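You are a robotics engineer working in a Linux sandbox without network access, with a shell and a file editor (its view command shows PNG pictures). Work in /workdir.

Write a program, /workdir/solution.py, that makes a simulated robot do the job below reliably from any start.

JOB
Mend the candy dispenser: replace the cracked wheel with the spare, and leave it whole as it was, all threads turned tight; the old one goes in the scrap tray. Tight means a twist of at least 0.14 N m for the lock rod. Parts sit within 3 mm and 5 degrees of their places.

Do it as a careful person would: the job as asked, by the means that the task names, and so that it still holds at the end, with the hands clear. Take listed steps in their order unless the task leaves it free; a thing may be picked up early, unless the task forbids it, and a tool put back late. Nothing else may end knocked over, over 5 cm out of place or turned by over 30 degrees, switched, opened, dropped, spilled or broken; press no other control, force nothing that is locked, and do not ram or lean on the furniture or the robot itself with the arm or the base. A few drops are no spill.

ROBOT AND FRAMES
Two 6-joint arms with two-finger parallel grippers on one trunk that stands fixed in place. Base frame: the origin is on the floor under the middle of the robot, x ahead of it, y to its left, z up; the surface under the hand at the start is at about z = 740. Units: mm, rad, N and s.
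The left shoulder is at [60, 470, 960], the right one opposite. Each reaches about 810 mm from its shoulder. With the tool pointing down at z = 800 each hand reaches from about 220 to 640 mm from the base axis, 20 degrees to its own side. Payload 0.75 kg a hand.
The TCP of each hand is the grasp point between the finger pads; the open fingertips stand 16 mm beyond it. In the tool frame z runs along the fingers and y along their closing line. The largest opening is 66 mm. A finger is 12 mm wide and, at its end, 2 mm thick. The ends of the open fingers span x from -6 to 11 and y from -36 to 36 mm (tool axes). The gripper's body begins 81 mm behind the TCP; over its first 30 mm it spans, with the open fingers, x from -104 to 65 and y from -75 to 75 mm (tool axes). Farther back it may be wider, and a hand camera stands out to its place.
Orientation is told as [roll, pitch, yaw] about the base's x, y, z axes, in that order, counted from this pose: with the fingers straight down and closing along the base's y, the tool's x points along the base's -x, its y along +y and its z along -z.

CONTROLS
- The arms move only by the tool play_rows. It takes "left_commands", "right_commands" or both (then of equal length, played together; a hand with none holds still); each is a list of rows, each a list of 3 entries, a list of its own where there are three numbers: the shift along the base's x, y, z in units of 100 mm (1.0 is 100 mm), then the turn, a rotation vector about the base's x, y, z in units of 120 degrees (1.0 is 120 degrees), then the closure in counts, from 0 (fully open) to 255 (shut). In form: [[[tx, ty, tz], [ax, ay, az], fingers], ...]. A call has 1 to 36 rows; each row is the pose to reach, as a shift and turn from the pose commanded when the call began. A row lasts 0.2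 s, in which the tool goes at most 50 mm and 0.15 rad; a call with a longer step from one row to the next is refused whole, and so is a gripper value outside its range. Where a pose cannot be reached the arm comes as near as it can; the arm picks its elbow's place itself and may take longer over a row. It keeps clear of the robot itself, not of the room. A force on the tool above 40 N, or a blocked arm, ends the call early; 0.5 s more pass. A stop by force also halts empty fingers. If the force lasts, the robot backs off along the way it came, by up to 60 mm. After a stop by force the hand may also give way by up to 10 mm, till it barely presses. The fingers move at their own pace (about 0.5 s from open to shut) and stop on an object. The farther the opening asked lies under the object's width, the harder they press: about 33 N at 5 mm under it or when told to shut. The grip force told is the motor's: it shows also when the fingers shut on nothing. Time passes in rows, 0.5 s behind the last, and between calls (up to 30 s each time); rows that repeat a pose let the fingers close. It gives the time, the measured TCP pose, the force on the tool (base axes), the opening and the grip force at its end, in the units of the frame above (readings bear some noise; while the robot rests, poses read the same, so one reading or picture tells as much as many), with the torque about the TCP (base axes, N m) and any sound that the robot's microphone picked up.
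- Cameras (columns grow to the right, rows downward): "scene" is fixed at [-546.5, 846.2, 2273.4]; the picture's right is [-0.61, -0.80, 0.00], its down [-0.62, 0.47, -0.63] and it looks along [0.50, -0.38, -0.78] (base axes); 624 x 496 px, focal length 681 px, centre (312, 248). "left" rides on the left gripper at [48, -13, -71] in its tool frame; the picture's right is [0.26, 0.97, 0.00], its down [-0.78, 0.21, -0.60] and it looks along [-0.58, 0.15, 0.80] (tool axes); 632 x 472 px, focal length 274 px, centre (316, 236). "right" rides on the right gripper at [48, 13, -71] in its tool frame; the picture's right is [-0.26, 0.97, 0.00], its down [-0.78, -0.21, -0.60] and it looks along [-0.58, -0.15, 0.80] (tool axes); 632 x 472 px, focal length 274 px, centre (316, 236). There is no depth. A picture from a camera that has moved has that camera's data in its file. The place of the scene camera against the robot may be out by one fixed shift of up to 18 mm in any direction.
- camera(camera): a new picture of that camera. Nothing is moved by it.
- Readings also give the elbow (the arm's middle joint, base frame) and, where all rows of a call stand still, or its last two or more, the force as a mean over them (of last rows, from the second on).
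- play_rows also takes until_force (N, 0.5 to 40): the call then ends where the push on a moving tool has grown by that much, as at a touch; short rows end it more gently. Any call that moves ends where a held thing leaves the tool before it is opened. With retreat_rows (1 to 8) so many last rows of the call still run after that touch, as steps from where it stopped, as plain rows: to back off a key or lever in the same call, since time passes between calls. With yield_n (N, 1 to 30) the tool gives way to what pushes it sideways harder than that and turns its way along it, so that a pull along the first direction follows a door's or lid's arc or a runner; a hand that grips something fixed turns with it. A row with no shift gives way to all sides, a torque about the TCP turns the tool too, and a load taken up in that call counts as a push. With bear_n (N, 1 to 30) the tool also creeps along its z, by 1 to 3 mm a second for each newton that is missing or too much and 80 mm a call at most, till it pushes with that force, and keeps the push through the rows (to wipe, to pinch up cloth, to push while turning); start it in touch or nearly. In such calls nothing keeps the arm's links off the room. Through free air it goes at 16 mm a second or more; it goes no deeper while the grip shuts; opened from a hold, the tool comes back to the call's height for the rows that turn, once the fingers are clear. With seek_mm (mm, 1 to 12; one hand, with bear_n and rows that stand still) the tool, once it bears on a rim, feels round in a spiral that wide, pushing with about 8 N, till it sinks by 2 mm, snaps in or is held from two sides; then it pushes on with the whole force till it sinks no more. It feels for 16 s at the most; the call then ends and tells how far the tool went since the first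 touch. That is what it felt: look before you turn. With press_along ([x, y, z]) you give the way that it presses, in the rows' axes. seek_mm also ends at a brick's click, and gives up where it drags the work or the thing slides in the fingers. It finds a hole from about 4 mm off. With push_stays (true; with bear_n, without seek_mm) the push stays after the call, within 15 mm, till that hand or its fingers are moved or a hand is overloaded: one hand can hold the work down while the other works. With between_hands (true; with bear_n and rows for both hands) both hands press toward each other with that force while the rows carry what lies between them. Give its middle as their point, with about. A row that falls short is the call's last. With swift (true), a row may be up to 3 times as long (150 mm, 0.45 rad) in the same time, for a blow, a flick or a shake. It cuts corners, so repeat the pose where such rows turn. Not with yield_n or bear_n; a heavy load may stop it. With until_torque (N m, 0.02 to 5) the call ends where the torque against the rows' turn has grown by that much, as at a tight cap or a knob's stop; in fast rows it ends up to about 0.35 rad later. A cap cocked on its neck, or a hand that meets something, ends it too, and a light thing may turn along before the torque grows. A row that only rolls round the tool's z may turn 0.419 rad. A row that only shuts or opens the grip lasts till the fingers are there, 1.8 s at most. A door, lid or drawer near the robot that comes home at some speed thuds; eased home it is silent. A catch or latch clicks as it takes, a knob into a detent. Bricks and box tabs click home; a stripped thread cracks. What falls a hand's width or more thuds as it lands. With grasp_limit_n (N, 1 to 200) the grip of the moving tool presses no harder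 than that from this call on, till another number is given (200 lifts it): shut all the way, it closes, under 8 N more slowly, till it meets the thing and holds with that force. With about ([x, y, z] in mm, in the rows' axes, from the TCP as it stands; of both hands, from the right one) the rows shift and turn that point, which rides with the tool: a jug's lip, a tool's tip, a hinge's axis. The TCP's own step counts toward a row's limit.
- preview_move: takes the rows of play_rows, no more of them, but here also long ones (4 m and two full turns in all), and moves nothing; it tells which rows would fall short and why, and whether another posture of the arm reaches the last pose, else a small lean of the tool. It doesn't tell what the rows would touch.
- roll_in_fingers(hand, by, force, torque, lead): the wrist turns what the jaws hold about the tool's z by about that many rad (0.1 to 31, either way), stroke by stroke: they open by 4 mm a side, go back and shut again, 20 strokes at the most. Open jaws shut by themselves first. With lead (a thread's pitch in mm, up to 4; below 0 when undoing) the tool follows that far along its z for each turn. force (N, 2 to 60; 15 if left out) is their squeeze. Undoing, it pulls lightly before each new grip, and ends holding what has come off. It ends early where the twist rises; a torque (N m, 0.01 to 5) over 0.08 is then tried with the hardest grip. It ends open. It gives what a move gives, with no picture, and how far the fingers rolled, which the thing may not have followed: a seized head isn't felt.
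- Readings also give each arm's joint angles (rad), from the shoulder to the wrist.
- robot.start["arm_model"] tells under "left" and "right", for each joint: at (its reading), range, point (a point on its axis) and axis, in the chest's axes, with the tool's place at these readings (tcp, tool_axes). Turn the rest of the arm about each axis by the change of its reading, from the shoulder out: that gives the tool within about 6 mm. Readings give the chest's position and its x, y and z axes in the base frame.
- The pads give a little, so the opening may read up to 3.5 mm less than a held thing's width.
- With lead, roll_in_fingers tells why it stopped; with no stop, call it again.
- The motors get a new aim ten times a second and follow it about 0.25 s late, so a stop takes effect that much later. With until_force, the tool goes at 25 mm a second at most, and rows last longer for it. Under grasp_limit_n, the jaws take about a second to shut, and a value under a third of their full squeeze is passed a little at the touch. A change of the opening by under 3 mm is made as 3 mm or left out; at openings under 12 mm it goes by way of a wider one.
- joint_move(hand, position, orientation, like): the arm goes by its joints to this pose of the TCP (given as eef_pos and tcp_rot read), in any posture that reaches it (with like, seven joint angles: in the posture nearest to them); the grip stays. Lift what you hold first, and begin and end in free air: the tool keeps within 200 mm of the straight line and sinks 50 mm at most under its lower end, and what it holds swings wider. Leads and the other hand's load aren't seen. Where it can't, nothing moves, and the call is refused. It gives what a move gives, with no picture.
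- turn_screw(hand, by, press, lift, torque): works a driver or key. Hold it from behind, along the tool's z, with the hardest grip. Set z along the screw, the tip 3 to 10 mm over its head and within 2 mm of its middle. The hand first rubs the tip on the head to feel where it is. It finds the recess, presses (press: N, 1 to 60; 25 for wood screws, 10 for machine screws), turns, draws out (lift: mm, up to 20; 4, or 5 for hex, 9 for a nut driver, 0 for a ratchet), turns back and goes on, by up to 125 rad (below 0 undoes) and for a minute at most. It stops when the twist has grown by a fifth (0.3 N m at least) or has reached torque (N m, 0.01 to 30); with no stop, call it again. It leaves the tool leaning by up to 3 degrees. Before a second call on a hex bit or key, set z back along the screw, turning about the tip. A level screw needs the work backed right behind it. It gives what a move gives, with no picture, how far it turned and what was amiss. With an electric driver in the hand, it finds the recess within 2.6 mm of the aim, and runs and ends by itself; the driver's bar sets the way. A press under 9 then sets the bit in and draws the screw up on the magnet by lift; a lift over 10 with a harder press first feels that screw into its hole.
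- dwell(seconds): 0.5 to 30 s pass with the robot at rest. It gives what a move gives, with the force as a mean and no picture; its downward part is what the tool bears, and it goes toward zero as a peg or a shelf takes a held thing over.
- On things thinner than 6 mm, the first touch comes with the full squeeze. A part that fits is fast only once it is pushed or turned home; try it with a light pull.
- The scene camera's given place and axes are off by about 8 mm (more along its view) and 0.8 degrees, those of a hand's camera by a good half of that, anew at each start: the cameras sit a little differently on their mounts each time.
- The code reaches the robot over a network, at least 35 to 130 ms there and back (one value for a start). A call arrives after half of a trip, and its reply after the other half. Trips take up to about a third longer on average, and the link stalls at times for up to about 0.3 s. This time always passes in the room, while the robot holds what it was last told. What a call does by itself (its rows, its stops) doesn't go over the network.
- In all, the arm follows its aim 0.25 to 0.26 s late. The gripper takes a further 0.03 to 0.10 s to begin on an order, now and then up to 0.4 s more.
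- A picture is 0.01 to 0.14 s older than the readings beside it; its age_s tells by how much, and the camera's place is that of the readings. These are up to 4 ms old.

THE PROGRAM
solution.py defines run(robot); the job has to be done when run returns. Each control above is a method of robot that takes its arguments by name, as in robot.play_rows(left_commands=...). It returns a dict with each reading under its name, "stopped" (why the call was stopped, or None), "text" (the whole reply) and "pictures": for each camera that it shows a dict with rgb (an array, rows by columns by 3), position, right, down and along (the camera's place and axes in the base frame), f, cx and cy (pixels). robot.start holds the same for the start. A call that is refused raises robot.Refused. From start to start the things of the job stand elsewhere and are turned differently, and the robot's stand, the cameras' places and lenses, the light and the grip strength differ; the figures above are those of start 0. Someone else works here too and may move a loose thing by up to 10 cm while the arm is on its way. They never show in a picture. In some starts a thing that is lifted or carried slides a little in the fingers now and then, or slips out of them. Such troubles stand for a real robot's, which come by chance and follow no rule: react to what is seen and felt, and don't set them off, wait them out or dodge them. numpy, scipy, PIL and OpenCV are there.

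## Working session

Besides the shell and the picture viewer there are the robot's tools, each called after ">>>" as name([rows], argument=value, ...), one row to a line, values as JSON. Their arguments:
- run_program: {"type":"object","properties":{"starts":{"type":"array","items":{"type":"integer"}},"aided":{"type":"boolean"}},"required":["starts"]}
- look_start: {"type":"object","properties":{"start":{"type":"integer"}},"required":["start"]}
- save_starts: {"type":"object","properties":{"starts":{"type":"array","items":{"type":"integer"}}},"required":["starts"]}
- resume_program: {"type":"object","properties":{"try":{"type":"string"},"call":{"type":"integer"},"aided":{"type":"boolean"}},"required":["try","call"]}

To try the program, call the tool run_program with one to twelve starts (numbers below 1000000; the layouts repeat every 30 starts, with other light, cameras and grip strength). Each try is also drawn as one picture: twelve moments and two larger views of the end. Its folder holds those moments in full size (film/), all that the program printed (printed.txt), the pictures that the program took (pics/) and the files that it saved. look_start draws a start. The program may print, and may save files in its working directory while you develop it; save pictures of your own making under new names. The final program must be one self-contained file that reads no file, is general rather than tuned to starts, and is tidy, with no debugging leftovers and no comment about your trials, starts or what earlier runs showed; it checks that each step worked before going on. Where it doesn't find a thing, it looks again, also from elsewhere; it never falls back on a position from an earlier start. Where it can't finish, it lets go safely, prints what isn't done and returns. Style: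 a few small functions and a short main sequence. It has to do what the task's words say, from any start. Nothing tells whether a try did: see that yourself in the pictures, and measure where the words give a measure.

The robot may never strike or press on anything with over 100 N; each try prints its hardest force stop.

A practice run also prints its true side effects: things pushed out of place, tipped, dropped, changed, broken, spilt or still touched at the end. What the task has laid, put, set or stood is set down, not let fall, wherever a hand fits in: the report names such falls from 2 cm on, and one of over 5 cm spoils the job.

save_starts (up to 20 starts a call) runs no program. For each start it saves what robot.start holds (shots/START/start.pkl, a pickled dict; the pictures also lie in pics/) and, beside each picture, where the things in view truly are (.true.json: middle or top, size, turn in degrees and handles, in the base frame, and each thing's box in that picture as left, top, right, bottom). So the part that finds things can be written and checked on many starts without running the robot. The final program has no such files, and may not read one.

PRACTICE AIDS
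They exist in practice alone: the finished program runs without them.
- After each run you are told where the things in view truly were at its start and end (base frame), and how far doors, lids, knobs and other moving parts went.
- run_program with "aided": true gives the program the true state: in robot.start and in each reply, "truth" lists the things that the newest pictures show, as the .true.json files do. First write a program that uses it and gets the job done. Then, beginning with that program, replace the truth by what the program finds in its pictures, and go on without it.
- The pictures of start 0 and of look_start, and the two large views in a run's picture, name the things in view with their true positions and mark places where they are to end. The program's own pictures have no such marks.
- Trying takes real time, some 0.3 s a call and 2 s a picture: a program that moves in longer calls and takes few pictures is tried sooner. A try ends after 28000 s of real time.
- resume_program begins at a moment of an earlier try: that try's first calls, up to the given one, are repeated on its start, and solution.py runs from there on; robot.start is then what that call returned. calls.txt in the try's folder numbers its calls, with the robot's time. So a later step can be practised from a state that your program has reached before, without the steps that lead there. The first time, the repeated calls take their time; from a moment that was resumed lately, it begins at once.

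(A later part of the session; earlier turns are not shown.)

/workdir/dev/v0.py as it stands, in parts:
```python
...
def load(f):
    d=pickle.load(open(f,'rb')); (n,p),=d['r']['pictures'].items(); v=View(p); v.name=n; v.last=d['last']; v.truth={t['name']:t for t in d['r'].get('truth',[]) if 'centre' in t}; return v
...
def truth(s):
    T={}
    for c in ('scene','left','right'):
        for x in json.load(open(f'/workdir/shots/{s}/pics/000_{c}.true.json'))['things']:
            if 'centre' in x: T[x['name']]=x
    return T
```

```bash
cd /workdir && ls && ls src dev && cat src/a_head.py src/b_vision.py
```

```text
dev
pics
runs
shots
solution.py
src
start0
dev:
__pycache__
arm.py
cal.pkl
eng.py
ex.py
fing.pkl
fing.py
kin.py
lib0.py
lib1.py
m.png
m_left.png
m_right.png
mont.py
off.py
sc0.png
sc12.png
sc18.png
sc24.png
sc6.png
sol.py
t1.py
t10.py
t11.py
t12.py
t13.py
t14.py
t15.py
t16.py
t17.py
t18.py
t2.py
t3.py
t4.py
t5.py
t6.py
t7.py
t8.py
t9.py
tab.py
v0.py
zoom.py

src:
a_head.py
b_vision.py
c_shapes.py
d_arm.py
"""Mend the candy dispenser: swap its cracked wheel for the spare and close it up again.

The left hand undoes the lock rod and sets the lid (with the rod standing in it), the globe and
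the brush disc aside. The cracked wheel goes to the scrap tray, the spare onto the post, the
other parts go back as they were, and the rod is turned tight. Parts are found by fitting their
edges to the pictures of the hand cameras. Lengths are in mm, angles in rad, poses are 4x4.
"""
from dataclasses import dataclass
from math import pi, radians

import cv2
import numpy as np
from numpy.linalg import inv, norm
from scipy import ndimage
from scipy.spatial.transform import Rotation

TABLE = 740.0


class Trouble(Exception):
    """A step did not work out."""


# ---------------------------------------------------------------- geometry

def pose(position=(0, 0, 0), turn=(0, 0, 0)):
    """A pose, or a stack of poses, from positions and rotation vectors."""
    position, turn = np.broadcast_arrays(position, turn)
    result = np.tile(np.eye(4), (turn.size // 3, 1, 1))
    result[:, :3, :3] = Rotation.from_rotvec(turn.reshape(-1, 3).astype(float)).as_matrix()
    result[:, :3, 3] = position.reshape(-1, 3)
    return result.reshape(turn.shape[:-1] + (4, 4))


def up(height):
    return pose(np.multiply.outer(height, (0, 0, 1)))


def spin(angle):
    return pose(turn=np.multiply.outer(angle, (0, 0, 1)))


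def pitch(angle):
    return pose(turn=np.multiply.outer(angle, (0, 1, 0)))


def turn_of(frame):
    return Rotation.from_matrix(frame[:3, :3]).as_rotvec()


def yaw_of(frame):
    return np.arctan2(frame[1, 0], frame[0, 0])


def tilt_of(frame):
    return np.arccos(np.clip(frame[2, 2], -1, 1))


def level(frame):
    return pose(frame[:3, 3]) @ spin(yaw_of(frame))


def apart(first, second):
    """The level distance between two poses."""
    return norm(first[..., :2, 3] - second[..., :2, 3], axis=-1)


def moved(frame, points):
    """Rows of points, taken through a pose or a stack of poses."""
    return np.asarray(points) @ np.swapaxes(frame[..., :3, :3], -1, -2) + frame[..., None, :3, 3]


DOWN = pitch(pi)


# ---------------------------------------------------------------- seeing

EDGE = np.dtype([("at", float, 3), ("along", float, 3), ("tint", float, 3),
                 ("side", float), ("rounding", float)])
NEAR, FAR = 1, -1

# How the colour on the inner side of an edge tends to differ from that on its outer side.
PLAIN, RED, BLUE, WHITE, GREY, YELLOW, DARK, GLASS = np.array([
    [0, 0, 0], [1, -1, 0], [-1, 0, 1], [0, 0, 1], [1, -2, 1], [1, 0, -1], [0, -1, 0], [-2, 0, 0]])


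def ring(radius, height, tint, count, side=0, middle=(0, 0), rounding=0):
    """Points on a level circle; with a side, only its near or far half shows as an edge."""
    angle = np.arange(count) * 2 * pi / count
    edges = np.zeros(count, EDGE)
    edges["at"] = radius * np.c_[np.cos(angle), np.sin(angle), 0 * angle] + (*middle, height)
    edges["along"] = np.c_[-np.sin(angle), np.cos(angle), 0 * angle]
    edges["tint"], edges["side"], edges["rounding"] = tint, side, rounding
    return edges


def line(start, end, tint, count, side=0):
    span = np.subtract(end, start)
    edges = np.zeros(count, EDGE)
    edges["at"] = start + np.outer(np.linspace(.12, .88, count), span)
    edges["along"], edges["tint"], edges["side"] = span / norm(span), tint, side
    return edges


def polygon(corners, height, tint, count, side=0):
    corners = [(*corner, height) for corner in corners]
    return np.concatenate([line(start, end, tint, count, side)
                           for start, end in zip(corners, corners[1:] + corners[:1])])


def around(radius, *degrees):
    return [(radius * np.cos(angle), radius * np.sin(angle)) for angle in np.radians(degrees)]


def outward(edges):
    return np.cross(edges["along"], (0, 0, 1))


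def sample(image, pixels):
    rows = np.clip(pixels, -9, 9999).reshape(-1, pixels.shape[-2], 2).astype(np.float32)
    values = np.concatenate([cv2.remap(image, rows[first:first + 30000], None, cv2.INTER_LINEAR)
                             for first in range(0, len(rows), 30000)])
    return values.reshape(pixels.shape[:-1] + image.shape[2:])


class Picture:
    """A picture, with a mask of where it is clear of the fingers and of what they hold."""

    def __init__(self, data, arm=None):
        self.rgb = cv2.GaussianBlur(np.float32(data["rgb"]), (0, 0), .8)
        self.focal, self.centre = data["f"], np.array([data["cx"], data["cy"]]) - .5
        axes = np.transpose([data["right"], data["down"], data["along"]])
        self.given = pose(data["position"], turn_of(axes))
        self.clear = np.zeros(self.rgb.shape[:2], np.float32)
        self.clear[4:-4, 4:-4] = 1
        self.arm, self.joints = arm, arm.joints if arm else None

    @property
    def camera(self):
        return self.arm.true_pose(self.joints) @ self.arm.mount if self.arm else self.given

    def project(self, points):
        return points[..., :2] / np.maximum(points[..., 2:], 1) * self.focal + self.centre

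    def shows(self, pixels):
        return sample(self.clear, pixels) > .5

    def hide(self, points):
        hull = cv2.convexHull(self.project(points).clip(-5000, 5000).astype(np.int32))
        cv2.fillConvexPoly(self.clear, hull, 0)
        cv2.polylines(self.clear, [hull], True, 0, 7)

    def contrast(self, seen, edges, gap):
        """From -1 to 1 for each pose: whether the colours differ across the edges as they should."""
        inner, outer = (self.project(moved(seen, edges["at"] + shift * outward(edges)))
                        for shift in (-gap, gap))
        change = ((sample(self.rgb, inner) - sample(self.rgb, outer)) * edges["tint"]).sum(-1)
        shown = self.shows(inner) & self.shows(outer)
        return (np.tanh(change / 25) * shown).sum(-1) / np.maximum(shown.sum(-1), .6 * len(edges))

    def edges_near(self, pixels, normals, tint, reach):
        """How far along each normal the likeliest edge lies, and how much it counts."""
        steps = np.arange(-reach - .5, reach + .6, .5)
        probes = pixels[:, None] + steps[:, None] * normals[:, None]
        change = (sample(self.rgb, probes + .8 * normals[:, None])
                  - sample(self.rgb, probes - .8 * normals[:, None]))
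        any_change = norm(change, axis=-1) * np.where(tint.any(1), .15, .6)[:, None]
        strength = np.maximum((change * tint[:, None]).sum(-1), any_change)
        before, here, after = strength[:, :-2], strength[:, 1:-1], strength[:, 2:]
        score = here * (here >= before) * (here > after) * np.exp(-.5 * (steps[1:-1] / reach) ** 2)
        best = np.arange(len(pixels)), score.argmax(1)
        fraction = (before - after)[best] / np.minimum((before - 2 * here + after)[best], -1e-6)
        return (steps[1:-1][best[1]] + .25 * np.clip(fraction, -1, 1),
                np.minimum(here[best] / 15, 1) * (score[best] > 3))


@dataclass
class Shape:
    """A thing's edges about the middle of its foot; the outline is what it is searched by."""
    outline: np.ndarray
    details: tuple = ()
    solids: tuple = ()          # upright cylinders (radius, foot, top) that hide edges
    period: float = 0           # the turn after which it looks the same; 0 if it is round

    @property
    def edges(self):
        return np.concatenate([self.outline, *self.details])

    def in_sight(self, eye):
        """The edges that show from a point; on a rounded wall, where the view grazes it."""
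        edges = self.edges
        out, rounding = outward(edges), edges["rounding"][:, None]
        core = edges["at"] - rounding * out
        across, above = ((eye - core) * out).sum(1, keepdims=True), (eye - core)[:, 2:]
        graze = np.arctan2(above, across) - np.arccos(
            np.minimum(rounding / np.hypot(across, above), 1))
        edges["at"] = core + rounding * (np.cos(graze) * out + np.sin(graze) * (0, 0, 1))
        keep = (edges["side"] * across[:, 0] >= 0) & (np.abs(graze * rounding)[:, 0] < 20)
        at, ray = edges["at"], eye - edges["at"]
        for radius, foot, top in self.solids:
            enter, leave = np.sort([(foot - at[:, 2]) / ray[:, 2], (top - at[:, 2]) / ray[:, 2]], 0)
            nearest = -(at * ray)[:, :2].sum(1) / ((ray * ray)[:, :2].sum(1) + 1e-9)
            passes = at + np.clip(nearest, np.maximum(enter, 0), leave)[:, None] * ray
            keep &= (leave < .003) | (norm(passes[:, :2], axis=1) > radius + 1)
        return edges[keep]


def fit(picture, shape, guess, spread, reaches=(12, 8, 5, 3, 2, 2)):
    """The pose near a guess that lays a shape on the picture's edges, and the share it meets."""
    start, spread = inv(picture.camera) @ guess, np.array(spread, float)
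    change = np.zeros(6)
    for reach in reaches:
        seen = start @ pose(change[:3], change[3:])
        edges = shape.in_sight(inv(seen)[:3, 3])
        edges = edges[picture.shows(picture.project(moved(seen, edges["at"])))]
        if len(edges) < .2 * len(shape.edges):
            return guess, 0.0
        pixels = picture.project(moved(seen, edges["at"]))
        tangents = picture.project(moved(seen, edges["at"] + .05 * edges["along"])) - pixels
        normals = tangents[:, ::-1] * (1, -1) / (norm(tangents, axis=1)[:, None] + 1e-12)
        offsets, weights = picture.edges_near(pixels, normals, edges["tint"], reach)
        nudged = change + 1e-4 * np.eye(6)
        shifted = picture.project(moved(start @ pose(nudged[:, :3], nudged[:, 3:]), edges["at"]))
        slopes = ((shifted - pixels) * normals).sum(-1) / 1e-4
        step = np.zeros(6)
        for _ in range(5):
            trusted = slopes * weights / ((reach / 2) ** 2 + 4 * (offsets - step @ slopes) ** 2)
            step = np.linalg.solve(trusted @ slopes.T + np.diag(spread ** -2),
                                   trusted @ offsets - change / spread ** 2)
        change += step
    share = np.mean((np.abs(offsets - step @ slopes) < 1) & (weights > 0))
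    return guess @ pose(change[:3], change[3:]), share


def finger_edges(width):
    corners = np.array([[[15.6, 16.9, -18.3], [8.2, 2.1, 17.3]], [[7.1, 0, 17.1], [-2.1, 0, 17.1]],
                        [[-.2, -.4, 20.6], [-22.6, 5.7, -42.6]]]) + (0, width / 2, 0)
    return np.concatenate([line(*(ends * (1, side, 1))[::side], DARK, count)
                           for side in (1, -1) for ends, count in zip(corners, (25, 10, 25))])


def finger_hulls(width):
    hull = np.array([[-2, 0, 17.5], [8.5, 0, 17.5], [8.5, 2.5, 17.5], [19, 25, -36], [20, 5, -36],
                     [24, 25, -66], [24, 7, -66], [-28, 25, -66], [-28, 7.5, -60]])
    return [(hull + (0, width / 2, 0)) * (1, side, 1) for side in (1, -1)]
```

```bash
cd /workdir && cat src/c_shapes.py src/d_arm.py
```

```text
# ---------------------------------------------------------------- the parts' shapes

def wheel_shape(tint):
    pockets = [ring(9.1, height, -tint, 30, side, middle)
               for middle in around(25.5, 0, 120, 240) for height, side in ((7, NEAR), (0, FAR))]
    return Shape(np.r_[ring(39, 0, tint, 72, NEAR), ring(39, 7, tint, 72, FAR)],
                 (ring(12, 22, PLAIN, 40), ring(3.45, 22, DARK, 20), *pockets),
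                 ((12, 7, 22),), 2 * pi / 3)


OCTAGON = around(16.7, *range(0, 360, 45))
BLOCK = [(-14.6, -39.7), (14.6, -39.7), (14.6, -29.9), (-14.6, -29.9)]

KNOB = Shape(np.r_[polygon(OCTAGON, 0, -RED, 6, NEAR), polygon(OCTAGON, 15, -RED, 6, FAR)])
LID = Shape(np.r_[ring(55, 6, RED, 96, NEAR), ring(55, 8.2, RED, 96, FAR)],
            (ring(19, 28, PLAIN, 40, NEAR), ring(19, 14, PLAIN, 40, NEAR)))
GLOBE = Shape(ring(63, 40, GLASS, 96, rounding=40),
              (ring(52, 0, -GLASS, 72), ring(52, 84, GLASS, 96, FAR), ring(50, 84, -GLASS, 96, NEAR)))
DISC = Shape(ring(46, 3, GREY, 96),
             (ring(12, 18, PLAIN, 40), polygon(BLOCK, 7.6, BLUE, 8, FAR), polygon(BLOCK, 3, BLUE, 8, NEAR),
              *(ring(12.2, 3, -GREY, 30, middle=middle) for middle in around(28, 34.4, 145.6))),
             ((12, 3, 18),), 2 * pi)
BASE = Shape(ring(52.7, 101.3, RED, 96), (ring(57.5, 103.8, PLAIN, 96),))
TRAY = Shape(polygon([(-70, -60), (70, -60), (70, 60), (-70, 60)], 26, YELLOW, 16), period=pi)


# ---------------------------------------------------------------- moving

OPEN = 66.0


class Arm:
    """One arm, steered by its joints so that their friction and reading errors can be made up for.

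    The joints are swing, shoulder, elbow, forearm roll, wrist bend and twist about the tool's z.
    """

    def __init__(self, robot, name):
        self.robot, self.name = robot, name
        model = robot.start["arm_model"][name]
        knots = np.array([model["point"][joint] for joint in (1, 3, 5)] + [model["tcp"]])
        self.shoulder = knots[0] + robot.start["chest position"]
        self.upper, self.fore, self.hand = norm(np.diff(knots, axis=0), axis=1)
        self.error = np.zeros(7)            # of the six joint readings, and of the height
        self.doubt = np.diag(np.r_[np.radians([.01, .6, .8, 2, 2, 3]), 3] ** 2)
        self.trim = np.zeros((2, 6))        # what experience adds to the friction model
        self.read(robot.start)
        self.aim, self.closure = self.joints, 0
        self.mount = inv(self.tool) @ Picture(robot.start["pictures"][name]).given

    def forward(self, joints):
        swing, shoulder, elbow, roll, bend, twist = np.moveaxis(joints, -1, 0)
        return (pose(self.shoulder) @ spin(swing) @ pitch(shoulder) @ up(self.upper) @ pitch(elbow)
                @ up(self.fore) @ spin(roll) @ pitch(bend) @ spin(twist) @ up(self.hand))

    def inverse(self, tool):
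        x, y, z = np.moveaxis(tool[..., :3, 3] - self.hand * tool[..., :3, 2] - self.shoulder, -1, 0)
        swing = np.arctan2(y, x)
        elbow = np.arccos(np.clip((x * x + y * y + z * z - self.upper ** 2 - self.fore ** 2)
                                  / (2 * self.upper * self.fore), -1, 1))
        shoulder = np.arctan2(np.hypot(x, y), z) - np.arctan2(
            self.fore * np.sin(elbow), self.upper + self.fore * np.cos(elbow))
        wrist = pitch(-shoulder - elbow) @ spin(-swing) @ tool
        return np.stack([swing, shoulder, elbow, np.arctan2(wrist[..., 1, 2], wrist[..., 0, 2]),
                         np.arccos(np.clip(wrist[..., 2, 2], -1, 1)),
                         np.arctan2(wrist[..., 2, 1], -wrist[..., 2, 0])], -1)

    def true_pose(self, joints, error=None):
        error = self.error if error is None else error
        return up(error[6]) @ self.forward(joints + error[:6])

    def joints_for(self, tool):
        return self.inverse(up(-self.error[6]) @ tool) - self.error[:6]

    def reaches(self, tool):
        _, _, elbow, roll, bend, twist = np.moveaxis(self.joints_for(tool), -1, 0)
        return ((.3 < elbow) & (elbow < 2.6) & (np.abs(roll) < 1.6)
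                & (.25 < bend) & (bend < 2.15) & (np.abs(twist) < 2.85))

    @property
    def tool(self):
        return self.true_pose(self.joints)

    def read(self, reply):
        turn = Rotation.from_euler("xyz", reply[self.name + "_tcp_rot"]).as_rotvec()
        self.joints = self.inverse(pose(reply[self.name + "_eef_pos"], turn) @ DOWN)
        self.width = reply[self.name + "_width"]
        self.torque = reply[self.name + "_wrist_torque"][2]

    def learn(self, from_tool, height, earlier=None):
        """Refine the reading errors: a thing seen stands level, at its height, where it stood."""
        def misfit(error):
            thing = self.true_pose(self.joints, error) @ from_tool
            before = self.true_pose(earlier[0], error) @ earlier[1] if earlier else thing
            return np.r_[thing[2, 3] - height, thing[:2, 2] * 200, (thing - before)[:2, 3]] / .8
        slopes = np.transpose([(misfit(self.error + nudge) - misfit(self.error)) / 1e-5
                               for nudge in 1e-5 * np.eye(7)])
        self.doubt += np.diag(np.radians([0, .05, .05, .1, .1, .02, 0]) ** 2)
        gain = self.doubt @ slopes.T @ inv(slopes @ self.doubt @ slopes.T + np.eye(5))
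        self.error = self.error - gain @ misfit(self.error)
        self.doubt -= gain @ slopes @ self.doubt

    def slack(self, joints):
        """The aims between which friction holds each joint still at these angles."""
        far = norm(self.forward(joints)[:2, 3] - self.shoulder[:2]) - 400
        return joints + self.trim + 1e-3 * np.array([[-2.3, -38 - .09 * far, -13.5, -2.5, -4, -4.5],
                                                     [2.3, -2 - .025 * far, 2, 2.5, 4, 4.5]])

    def send(self, aims, **options):
        """Play rows of joint aims; tell why they were stopped, if they were."""
        for first in range(0, len(aims), 36):
            start, targets = self.forward(self.aim), self.forward(np.array(aims[first:first + 36]))
            turns = np.array([turn_of(target @ inv(start)) for target in targets])
            turns *= norm(turns, axis=1).max() > .009
            rows = [[((target - start)[:3, 3] / 100).tolist(), (turn / radians(120)).tolist(),
                     self.closure] for target, turn in zip(targets, turns)]
            reply = self.robot.play_rows(**{self.name + "_commands": rows}, **options)
            self.read(reply)
            self.aim = self.inverse(pose(targets[-1, :3, 3], turn_of(pose(turn=turns[-1]) @ start)))
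            if reply["stopped"]:
                self.aim = self.joints
                return reply["stopped"]
        return None

    def follow(self, path, touching=False):
        """Go along tool poses, leading each joint by its friction in the way it has to move."""
        aims, aim, passed, way = [], self.aim, self.joints, np.zeros(6)
        for joints in self.joints_for(np.array(path)):
            low, high = self.slack(joints)
            moving = np.abs(joints - passed) > np.array([.5, 1.5, 1, 1, 1.5, 1]) * 1e-3
            way = np.where(moving, np.sign(joints - passed), way)
            aim = np.clip(aim + way * moving * pi, low, high)
            passed = np.where(moving, joints, passed)
            aims += [aim] if aims else [aim - joints + self.joints, aim]
        free = (np.abs(joints - self.joints) > .005) & (not touching)
        stopped = self.send(aims + [aim, aim])
        if stopped:
            raise Trouble(stopped)
        self.trim += np.array([way < 0, way > 0]) * free * .5 * np.clip(joints - self.joints, -.006, .006)
        self.trim = np.clip(self.trim, -.012, .012)

    def move(self, goal, stride=30, touching=False):
        """Go straight to a tool pose, so many mm to a row."""
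        start = self.tool
        shift, turn = (goal - start)[:3, 3], turn_of(goal @ inv(start))
        turn *= norm(turn) > .012
        self.follow([pose(start[:3, 3] + part * shift, turn_of(pose(turn=part * turn) @ start))
                     for part in easing(max(norm(shift) / stride, norm(turn) / .09))], touching)

    def swing_path(self, goal):
        """The way to a far pose that turns the joints evenly and changes height evenly."""
        start, change = self.tool, self.joints_for(goal) - self.joints
        parts = easing(max(np.abs(change) @ (550, 400, 250, 100, 100, 0) / 40,
                           (np.abs(change[[0, 3, 5]]).sum() + abs(change[[1, 2, 4]].sum())) / .1))
        path = self.true_pose(self.joints + np.outer(parts, change))
        path[:, 2, 3] = start[2, 3] + parts * (goal - start)[2, 3]
        return path

    def jump(self, goal):
        """Let the robot find its own way to a pose in free air; its aim is then known exactly."""
        self.aim = self.joints_for(goal)
        target = self.forward(self.aim)
        angles = Rotation.from_rotvec(turn_of(target @ DOWN)).as_euler("xyz")
        self.read(self.robot.joint_move(hand=self.name, position=target[:3, 3].tolist(),
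                                        orientation=angles.tolist()))

    def jaws(self, width, **options):
        """Open to a width, or grip with 0, while the arm pushes no way at all."""
        self.closure = round(255 * (1 - width / OPEN))
        self.send([self.slack(self.joints).mean(0)] * 4, **options)

    def twist(self, angle, stride=.4, **options):
        """Turn the last joint alone; clockwise from above if the angle is positive."""
        count = int(np.ceil(abs(angle) / stride))
        return self.send([self.aim + (0, 0, 0, 0, 0, part * angle)
                          for part in (*np.linspace(0, 1, count + 1)[1:], 1)], **options)

    def picture(self):
        picture = Picture(self.robot.camera(camera=self.name)["pictures"][self.name], self)
        self.hide_fingers(picture)
        return picture

    def hide_fingers(self, picture):
        for hull in finger_hulls(self.width):
            picture.hide(moved(inv(self.mount), hull))


def easing(rows):
    """The parts of a way done after each row, slowing down at the end."""
    count = max(int(np.ceil(rows)), 1)
    return np.r_[1:count, count - .4, count - .12, count] / count
```

```bash
cd /workdir && cat dev/off.py dev/v0.py dev/mont.py dev/zoom.py; cat solution.py | head -150; ls runs
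```

```text
# offline helpers: load the real program from src and old experiment pictures
import sys,glob,pickle,types,numpy as np,cv2
from v0 import draw,save,truth
np.set_printoptions(precision=2,suppress=True,linewidth=170)
S=types.ModuleType('sol'); sys.modules['sol']=S
src=''.join(open(f).read() for f in sorted(glob.glob('/workdir/src/[a-z]_*.py')))
open('/workdir/dev/sol.py','w').write(src); exec(compile(src,'/workdir/dev/sol.py','exec'),S.__dict__)
from sol import *
def old(f):
    d=pickle.load(open(f+'.pkl','rb')); (n,p),=d['r']['pictures'].items(); pic=Picture(p); tool,mount=pickle.load(open(f+'.T','rb')); pic.given=tool@mount; pic.tool=tool; pic.raw=p['rgb']
    for h in finger_hulls(d['last'][n+'_width']): pic.hide(moved(inv(mount),h))
    pic.truth={t['name'].split()[-1]:t for t in d['r'].get('truth',[]) if 'centre' in t}; return pic
def overlay(pic,items,k=2,crop=None):
    im=cv2.resize(np.uint8(getattr(pic,'raw',pic.rgb)),None,fx=k,fy=k,interpolation=cv2.INTER_CUBIC)
    for (sh,W),col in zip(items,[(0,255,255),(255,0,255),(255,255,0),(0,0,255)]*5):
        T=inv(pic.camera)@W; u=pic.project(moved(T,sh.in_sight(inv(T)[:3,3])['at'])); draw(im,u[pic.shows(u)],col,k)
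    if crop:
        sh,W=items[0]; u=(pic.project(moved(inv(pic.camera)@W,sh.edges['at'])).mean(0)*k).astype(int); u=np.clip(u,0,[im.shape[1],im.shape[0]])+crop; im=cv2.copyMakeBorder(im,crop,crop,crop,crop,0); im=im[u[1]-crop:u[1]+crop,u[0]-crop:u[0]+crop]
    return im
def fmt(W): return f'{W[:3,3]} {np.degrees(W[:2,2]).round(1)} y{np.degrees(yaw_of(W)):.1f}'
def bundle(pics,Ws,model,th,free,spread,iters=4):
    th=dict(th); spread=np.array(spread,float); W0=list(Ws)
    for it in range(iters):
        H=np.eye(len(free))*1e-1; g=np.zeros(len(free)); R=[]; reach=4 if it<2 else 2
        for i,p in enumerate(pics):
            sh=model(th); Ws[i],s=fit(p,sh,W0[i],spread,(8,5,4,reach)); T=inv(p.camera)@Ws[i]; eye=inv(T)[:3,3]; e=sh.in_sight(eye)
            u=p.project(moved(T,e['at'])); t=p.project(moved(T,e['at']+.05*e['along']))-u; n=t[:,::-1]*(1,-1)/norm(t,axis=1)[:,None]
            r,w=p.edges_near(u,n,e['tint'],reach); w=w*p.shows(u)/(1+(r/(reach/3))**2); R.append(r[w>0])
            A=np.array([((p.project(moved(T@pose(x[:3],x[3:]),e['at']))-u)*n).sum(1)/1e-4 for x in 1e-4*np.eye(6)]).T
            B=np.array([((p.project(moved(T,model({**th,k:th[k]+1e-6}).in_sight(eye)['at']))-u)*n).sum(1)/1e-6 for k in free]).T
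            Ai=inv((A.T*w)@A+np.diag(spread**-2)); BA=(B.T*w)@A; H+=(B.T*w)@B-BA@Ai@BA.T; g+=B.T@(w*r)
        for k,d in zip(free,np.linalg.solve(H,g)): th[k]+=d
    print({k:f'{th[k]:.2f}+-{s*.4:.2f}' for k,s in zip(free,np.sqrt(np.diag(inv(H))))},'med',np.median(np.abs(np.concatenate(R))).round(2))
    return th
import pickle,numpy as np,cv2,json
from scipy.spatial.transform import Rotation as Rot
class View:
    def __init__(s,p):
        s.rgb=p['rgb']; s.o=np.array(p['position'],float); s.R=np.array([p['right'],p['down'],p['along']],float).T
        s.R=Rot.from_matrix(s.R).as_matrix()
        s.f=p['f']; s.c=np.array([p['cx'],p['cy']])-0.5
    def proj(s,P):
        q=(np.asarray(P)-s.o)@s.R; return q[...,:2]/q[...,2:]*s.f+s.c
    def ray(s,uv):
        uv=np.asarray(uv,float); return np.concatenate([(uv-s.c)/s.f,np.ones(uv.shape[:-1]+(1,))],-1)@s.R.T
    def plane(s,uv,z):
        d=s.ray(uv); return s.o+d*((z-s.o[2])/d[...,2:])
def load(f):
    d=pickle.load(open(f,'rb')); (n,p),=d['r']['pictures'].items(); v=View(p); v.name=n; v.last=d['last']; v.truth={t['name']:t for t in d['r'].get('truth',[]) if 'centre' in t}; return v
def circ(c,r,n=120):
    a=np.linspace(0,2*np.pi,n,endpoint=False); return np.array(c)+r*np.c_[np.cos(a),np.sin(a),0*a]
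def draw(im,uv,col=(0,255,255),k=1):
    for p in uv:
        if np.all(np.abs(p)<3000): cv2.circle(im,(int((p[0]+.5)*k*16-8),int((p[1]+.5)*k*16-8)),12,col,-1,cv2.LINE_AA,4)
def save(f,ims,cols=2):
    ims=list(ims)
    while len(ims)%cols: ims.append(np.zeros_like(ims[0]))
    cv2.imwrite(f,np.vstack([np.hstack(ims[i:i+cols]) for i in range(0,len(ims),cols)])[...,::-1])
def truth(s):
    T={}
    for c in ('scene','left','right'):
        for x in json.load(open(f'/workdir/shots/{s}/pics/000_{c}.true.json'))['things']:
            if 'centre' in x: T[x['name']]=x
    return T
import sys,pickle,numpy as np
from PIL import Image,ImageDraw
def load(f):
    if f.endswith('.pkl'):
        d=pickle.load(open(f,'rb')); return Image.fromarray(list(d['r']['pictures'].values())[0]['rgb'])
    return Image.open(f).convert('RGB')
out,cols,sc=sys.argv[1],int(sys.argv[2]),float(sys.argv[3]); fs=sys.argv[4:]
w,h=int(632*sc),int(472*sc)
W=Image.new('RGB',(w*cols,h*((len(fs)+cols-1)//cols)))
for i,f in enumerate(fs):
    im=load(f).resize((w,h),Image.LANCZOS); ImageDraw.Draw(im).text((3,3),f.split('/')[-1],fill=(255,255,0)); W.paste(im,(w*(i%cols),h*(i//cols)))
W.save(out)
import sys
from v0 import *
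# usage: zoom.py cols size gamma file,x,y,w ...
cols,size,gam=int(sys.argv[1]),int(sys.argv[2]),float(sys.argv[3]); ims=[]
for a in sys.argv[4:]:
    f,x,y,w=a.split(','); x,y,w=int(x),int(y),int(w)
    im=load(f).rgb if f.endswith('pkl') else cv2.imread(f)[...,::-1]
    im=(255*(im/255.)**gam).astype(np.uint8); im=cv2.copyMakeBorder(im,300,300,300,300,cv2.BORDER_CONSTANT)
    ims.append(cv2.resize(im[300+y-w//2:300+y+w//2,300+x-w//2:300+x+w//2],(size,size),interpolation=cv2.INTER_CUBIC))
save('m.png',ims,cols)
import sys; sys.path.insert(0,'/workdir/dev')
from ex import *
def run(robot):
    L=Arm(robot,'left'); R=Arm(robot,'right'); D=[]
    rng=np.random.default_rng(int(robot.start['left_eef_pos'][0]*10))
    R.jump(hand([300,-560,1060],0)); L.jump(hand([300,330,1080],-.5))
    for A,sy in ((L,470),(R,-470)):
        for i in range(45):
            if i%5==0:
                r=rng.uniform(250,560); az=rng.uniform(-.9,-.7) if A is L else rng.uniform(-.2,.3); z=rng.uniform(1010,1040) if A is L else rng.uniform(840,960)
                r=min(r,510) if A is L else r
                p=np.array([60+r*np.cos(az),sy+r*np.sin(az),z]); yw=az+rng.uniform(-.8,.8); G=hand(p,yw)
            else: G=hand(p+[0,0,[0,15,30,15,0][i%5]],yw)
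            T=A.C; d=G[:3,3]-T[:3,3]; v=rotvec(G[:3,:3]@T[:3,:3].T); n=int(np.ceil(max(np.linalg.norm(d)/40,np.linalg.norm(v)/.12,2)))
            fr=list(np.arange(1,n)/n)+[1-.4/n,1-.12/n,1,1,1]; q0=A.q
            r_=robot.play_rows(**{A.name+'_commands':[[list(d*a/100),list(v*a/np.radians(120)),0] for a in fr]}); A.read(r_); A.C=G
            if r_['stopped']: say(r_['stopped']); break
            D.append((A.name,i%5,q0,A.q,A.ik(G,A.q),A.tau))
        if A is L: L.jump(hand([300,330,1080],-.5))
    pickle.dump(D,open('D.pkl','wb'))
002_start1
004_start0
005_start0
005_start13
005_start19
006_start0
007_start0
008_start0
009_start0
010_start0
011_start0
012_start0
013_start0
014_start0
015_start0
016_start0
017_start0
018_start0
019_start0
020_start0
021_start0
022_start0
023_start0
024_start0
024_start13
024_start19
```

View /workdir/start0/pics/000_scene.png

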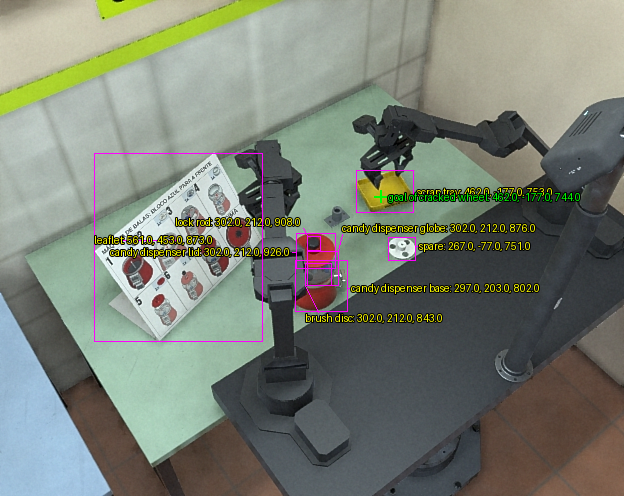

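```bash
cd /workdir/dev && cat tab.py | head -30; python3 - <<'E'
from v0 import *
import pickle
for s in range(30):
    T=truth(s)
    d=pickle.load(open(f'/workdir/shots/{s}/start.pkl','rb'))
    out=[]
    for k,v in T.items():
        out.append(f"{k.split()[-1] if 'wheel' not in k else k.split()[0]}({v['centre'][0]:.0f},{v['centre'][1]:.0f},{v.get('turn',v.get('yaw_deg',0))})")
    if s==0: print(T)
    print(s,' '.join(out), 'L',np.round(d['left_eef_pos']),'R',np.round(d['right_eef_pos']))
E
```

```text
import pickle,json,numpy as np
from PIL import Image
def truth(s):
    T={}
    for c in ('scene','left','right'):
        for x in json.load(open(f'shots/{s}/pics/000_{c}.true.json'))['things']:
            if 'centre' in x: T[x['name']]=x
    return T
for s in range(30):
    d=pickle.load(open(f'shots/{s}/start.pkl','rb'))
    T=truth(s)
    sc=d['pictures']['scene']
    def f(n): 
        if n not in T: return n+' ?'
        x=T[n]; return f"{n.split()[-1][:5]} {x['centre'][0]:.0f},{x['centre'][1]:.0f} y{x['yaw']:.0f}"
    print(s,'|',f('lock rod'),'B',T['candy dispenser base']['yaw'],'|',f('spare'),'|',f('scrap tray'),'|',f('leaflet'),'| cam',sc['position'].round(),sc['f'],sc['rgb'].shape[:2], d['pictures']['left']['f'],d['pictures']['left']['rgb'].shape[:2])
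for s in range(30):
    t=truth(s).values()
    print(s,*[(x['name'].split()[-1][:4],*[int(v) for v in x['size']],*[int(v) for v in x.get('foot_top_z',[])],int(x['yaw'])) for x in t])
for k in range(0,30,6):
    W=Image.new('RGB',(640*3,500*2))
    for i in range(6):
        d=pickle.load(open(f'shots/{k+i}/start.pkl','rb'))
        W.paste(Image.fromarray(d['pictures']['scene']['rgb']),(640*(i%3),500*(i//3)))
    W.save(f'dev/sc{k}.png')
{'candy dispenser base': {'name': 'candy dispenser base', 'centre': [297.0, 203.0, 802.0], 'size': [132.0, 153.0, 124.0], 'yaw': -29.0, 'tilt': 0, 'foot_top_z': [740.0, 864.0], 'box': [462, 0, 611, 118]}, 'spare': {'name': 'spare', 'centre': [267.0, -77.0, 751.0], 'size': [78.0, 78.0, 22.0], 'yaw': 164.0, 'tilt': 0, 'foot_top_z': [740.0, 762.0], 'box': [233, 21, 301, 100]}, 'brush disc': {'name': 'brush disc', 'centre': [302.0, 212.0, 843.0], 'size': [92.0, 92.0, 18.0], 'yaw': -29.0, 'tilt': 0, 'foot_top_z': [834.0, 852.0], 'box': [532, 0, 632, 103]}, 'candy dispenser globe': {'name': 'candy dispenser globe', 'centre': [302.0, 212.0, 876.0], 'size': [126.0, 126.0, 84.0], 'yaw': -29.0, 'tilt': 0, 'foot_top_z': [834.0, 918.0], 'box': [527, 0, 632, 139]}, 'candy dispenser lid': {'name': 'candy dispenser lid', 'centre': [302.0, 212.0, 926.0], 'size': [110.0, 110.0, 28.0], 'yaw': -29.0, 'tilt': 0, 'foot_top_z': [912.0, 940.0], 'box': [589, 10, 632, 145]}, 'lock rod': {'name': 'lock rod', 'centre': [302.0, 212.0, 908.0], 'size': [34.0, 34.0, 100.0], 'yaw': -29.0, 'tilt': 0, 'foot_top_z': [858.0, 958.0]}, 'cracked wheel': {'name': 'cracked wheel', 'centre': [302.0, 212.0, 821.0], 'size': [78.0, 78.0, 22.0], 'yaw': -29.0, 'tilt': 0, 'foot_top_z': [810.0, 832.0], 'box': [571, 4, 632, 87]}, 'leaflet': {'name': 'leaflet', 'centre': [561.0, 453.0,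 873.0], 'size': [420.0, 193.0, 265.0], 'yaw': -74.0, 'tilt': 0, 'foot_top_z': [740.0, 1005.0], 'box': [563, 164, 632, 332]}, 'scrap tray': {'name': 'scrap tray', 'centre': [462.0, -177.0, 753.0], 'size': [140.0, 120.0, 26.0], 'yaw': -106.0, 'tilt': 0, 'foot_top_z': [740.0, 766.0], 'box': [193, 176, 289, 251]}}
0 base(297,203,0) spare(267,-77,0) disc(302,212,0) globe(302,212,0) lid(302,212,0) rod(302,212,0) cracked(302,212,0) leaflet(561,453,0) tray(462,-177,0) L [ 336.  298. 1081.] R [ 290.   -5. 1054.]
1 base(477,149,0) spare(289,-22,0) disc(487,150,0) globe(487,150,0) lid(487,150,0) rod(487,150,0) L [ 404.  285. 1056.] R [ 284.  -58. 1055.]
2 base(410,57,0) spare(365,-155,0) disc(420,53,0) globe(420,53,0) lid(420,53,0) rod(420,53,0) cracked(420,53,0) leaflet(684,213,0) tray(457,-329,0) L [ 329.  131. 1055.] R [ 274.  -97. 1055.]
3 base(261,113,0) spare(461,97,0) disc(267,105,0) globe(267,105,0) lid(267,105,0) rod(267,105,0) cracked(267,105,0) tray(298,-206,0) leaflet(721,215,0) L [ 357.  219. 1055.] R [ 287.  -41. 1054.]
4 base(348,181,0) spare(279,16,0) disc(358,185,0) globe(358,185,0) lid(358,185,0) rod(358,185,0) cracked(358,185,0) tray(481,-207,0) L [ 363.  276. 1107.] R [ 288.  -37. 1055.]
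5 base(459,148,0) spare(437,-26,0) disc(470,148,0) globe(470,148,0) lid(470,148,0) rod(470,148,0) cracked(470,148,0) tray(531,-240,0) L [ 281.  760. 1045.] R [ 281.  -72. 1054.]
6 base(392,219,0) spare(345,-25,0) disc(399,227,0) globe(399,227,0) lid(399,227,0) rod(399,227,0) cracked(399,227,0) leaflet(741,296,0) L [ 394.  340. 1102.] R [ 287.  -42. 1054.]
7 base(395,148,0) spare(419,-62,0) disc(400,139,0) globe(400,139,0) lid(400,139,0) rod(400,139,0) cracked(400,139,0) tray(377,-264,0) L [ 329.  260. 1057.] R [ 283.  -63. 1077.]
8 base(435,114,0) spare(264,-8,0) disc(442,122,0) globe(442,122,0) lid(442,122,0) rod(442,122,0) cracked(442,122,0) tray(475,-148,0) L [ 313.  167. 1056.] R [ 285.  -50. 1055.]
9 base(426,134,0) spare(453,-98,0) disc(435,128,0) globe(435,128,0) lid(435,128,0) rod(435,128,0) L [ 288.  754. 1040.] R [ 278.  -84. 1088.]
10 base(406,192,0) spare(233,76,0) disc(416,193,0) globe(416,193,0) lid(416,193,0) rod(416,193,0) cracked(416,193,0) tray(306,-210,0) L [ 274.  226. 1153.] R [ 289.  -21. 1054.]
11 base(393,179,0) spare(335,-47,0) disc(401,172,0) globe(401,172,0) lid(401,172,0) rod(401,172,0) cracked(401,172,0) tray(516,-211,0) L [ 297.  195. 1132.] R [ 290.  -16. 1054.]
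12 base(415,334,0) spare(451,80,0) disc(422,342,0) globe(422,342,0) lid(422,342,0) rod(422,342,0) L [ 271.  320. 1188.] R [ 395. -469. 1037.]
13 base(327,176,0) spare(310,-113,0) disc(338,174,0) globe(338,174,0) lid(338,174,0) rod(338,174,0) cracked(338,174,0) tray(478,-278,0) L [ 329.  260. 1093.] R [ 285.  -54. 1054.]
14 base(292,224,0) spare(369,36,0) disc(302,221,0) globe(302,221,0) lid(302,221,0) rod(302,221,0) tray(451,-151,0) leaflet(625,311,0) L [ 331.  369. 1163.] R [ 396. -471. 1037.]
15 base(402,141,0) spare(349,-34,0) disc(410,133,0) globe(410,133,0) lid(410,133,0) rod(410,133,0) cracked(410,133,0) tray(513,-219,0) L [ 358.  216. 1055.] R [ 281.  -73. 1055.]
16 base(383,72,0) spare(222,15,0) disc(394,73,0) globe(394,73,0) lid(394,73,0) rod(394,73,0) cracked(394,73,0) tray(352,-244,0) L [ 270.  108. 1097.] R [ 321. -149. 1055.]
17 base(427,244,0) spare(385,25,0) disc(435,251,0) globe(435,251,0) lid(435,251,0) rod(435,251,0) cracked(435,251,0) tray(490,-186,0) L [ 290.  301. 1159.] R [ 290.    2. 1053.]
18 base(397,108,0) spare(353,-45,0) disc(408,109,0) globe(408,109,0) lid(408,109,0) rod(408,109,0) tray(382,-209,0) L [ 303.  185. 1133.] R [ 278.  -85. 1098.]
19 base(283,243,0) spare(312,-77,0) disc(293,240,0) globe(293,240,0) lid(293,240,0) rod(293,240,0) cracked(293,240,0) L [ 281.  438. 1091.] R [ 395. -470. 1036.]
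20 base(416,195,0) spare(222,53,0) disc(427,196,0) globe(427,196,0) lid(427,196,0) rod(427,196,0) cracked(427,196,0) tray(390,-181,0) L [ 282.  216. 1154.] R [ 290.  -10. 1054.]
21 base(324,127,0) spare(262,-67,0) disc(331,119,0) globe(331,119,0) lid(331,119,0) rod(331,119,0) cracked(331,119,0) leaflet(701,191,0) tray(498,-237,0) L [ 428.  315. 1056.] R [ 286.  -46. 1088.]
22 base(380,223,0) spare(439,-5,0) disc(390,220,0) globe(390,220,0) lid(390,220,0) rod(390,220,0) cracked(390,220,0) tray(507,-167,0) L [ 324.  353. 1154.] R [ 290.   -0. 1053.]
23 base(364,119,0) spare(304,-87,0) disc(374,121,0) globe(374,121,0) lid(374,121,0) rod(374,121,0) cracked(374,121,0) tray(391,-259,0) L [ 292.  201. 1140.] R [ 333. -120. 1055.]
24 base(379,158,0) spare(289,-15,0) disc(389,154,0) globe(389,154,0) lid(389,154,0) rod(389,154,0) cracked(389,154,0) tray(489,-148,0) L [ 281.  217. 1152.] R [ 286.  -46. 1086.]
25 base(306,240,0) spare(241,58,0) disc(309,250,0) globe(309,250,0) lid(309,250,0) rod(309,250,0) cracked(309,250,0) leaflet(575,496,0) L [ 291.  413. 1117.] R [ 396. -470. 1036.]
26 base(296,297,0) spare(346,139,0) disc(306,300,0) globe(306,300,0) lid(306,300,0) rod(306,300,0) L [ 322.  352. 1156.] R [ 395. -470. 1036.]
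27 base(310,103,0) spare(226,-101,0) disc(319,98,0) globe(319,98,0) lid(319,98,0) rod(319,98,0) cracked(319,98,0) leaflet(642,330,0) tray(523,-147,0) L [ 338.  246. 1056.] R [ 287.  -41. 1054.]
28 base(434,343,0) spare(384,-17,0) disc(444,344,0) globe(444,344,0) lid(444,344,0) rod(444,344,0) cracked(444,344,0) L [ 346.  443. 1145.] R [ 395. -470. 1037.]
29 base(327,3,0) spare(339,-205,0) disc(337,4,0) globe(337,4,0) lid(337,4,0) rod(337,4,0) cracked(337,4,0) tray(525,-209,0) leaflet(603,190,0) L [ 279.   79. 1096.] R [ 296. -195. 1112.]
```

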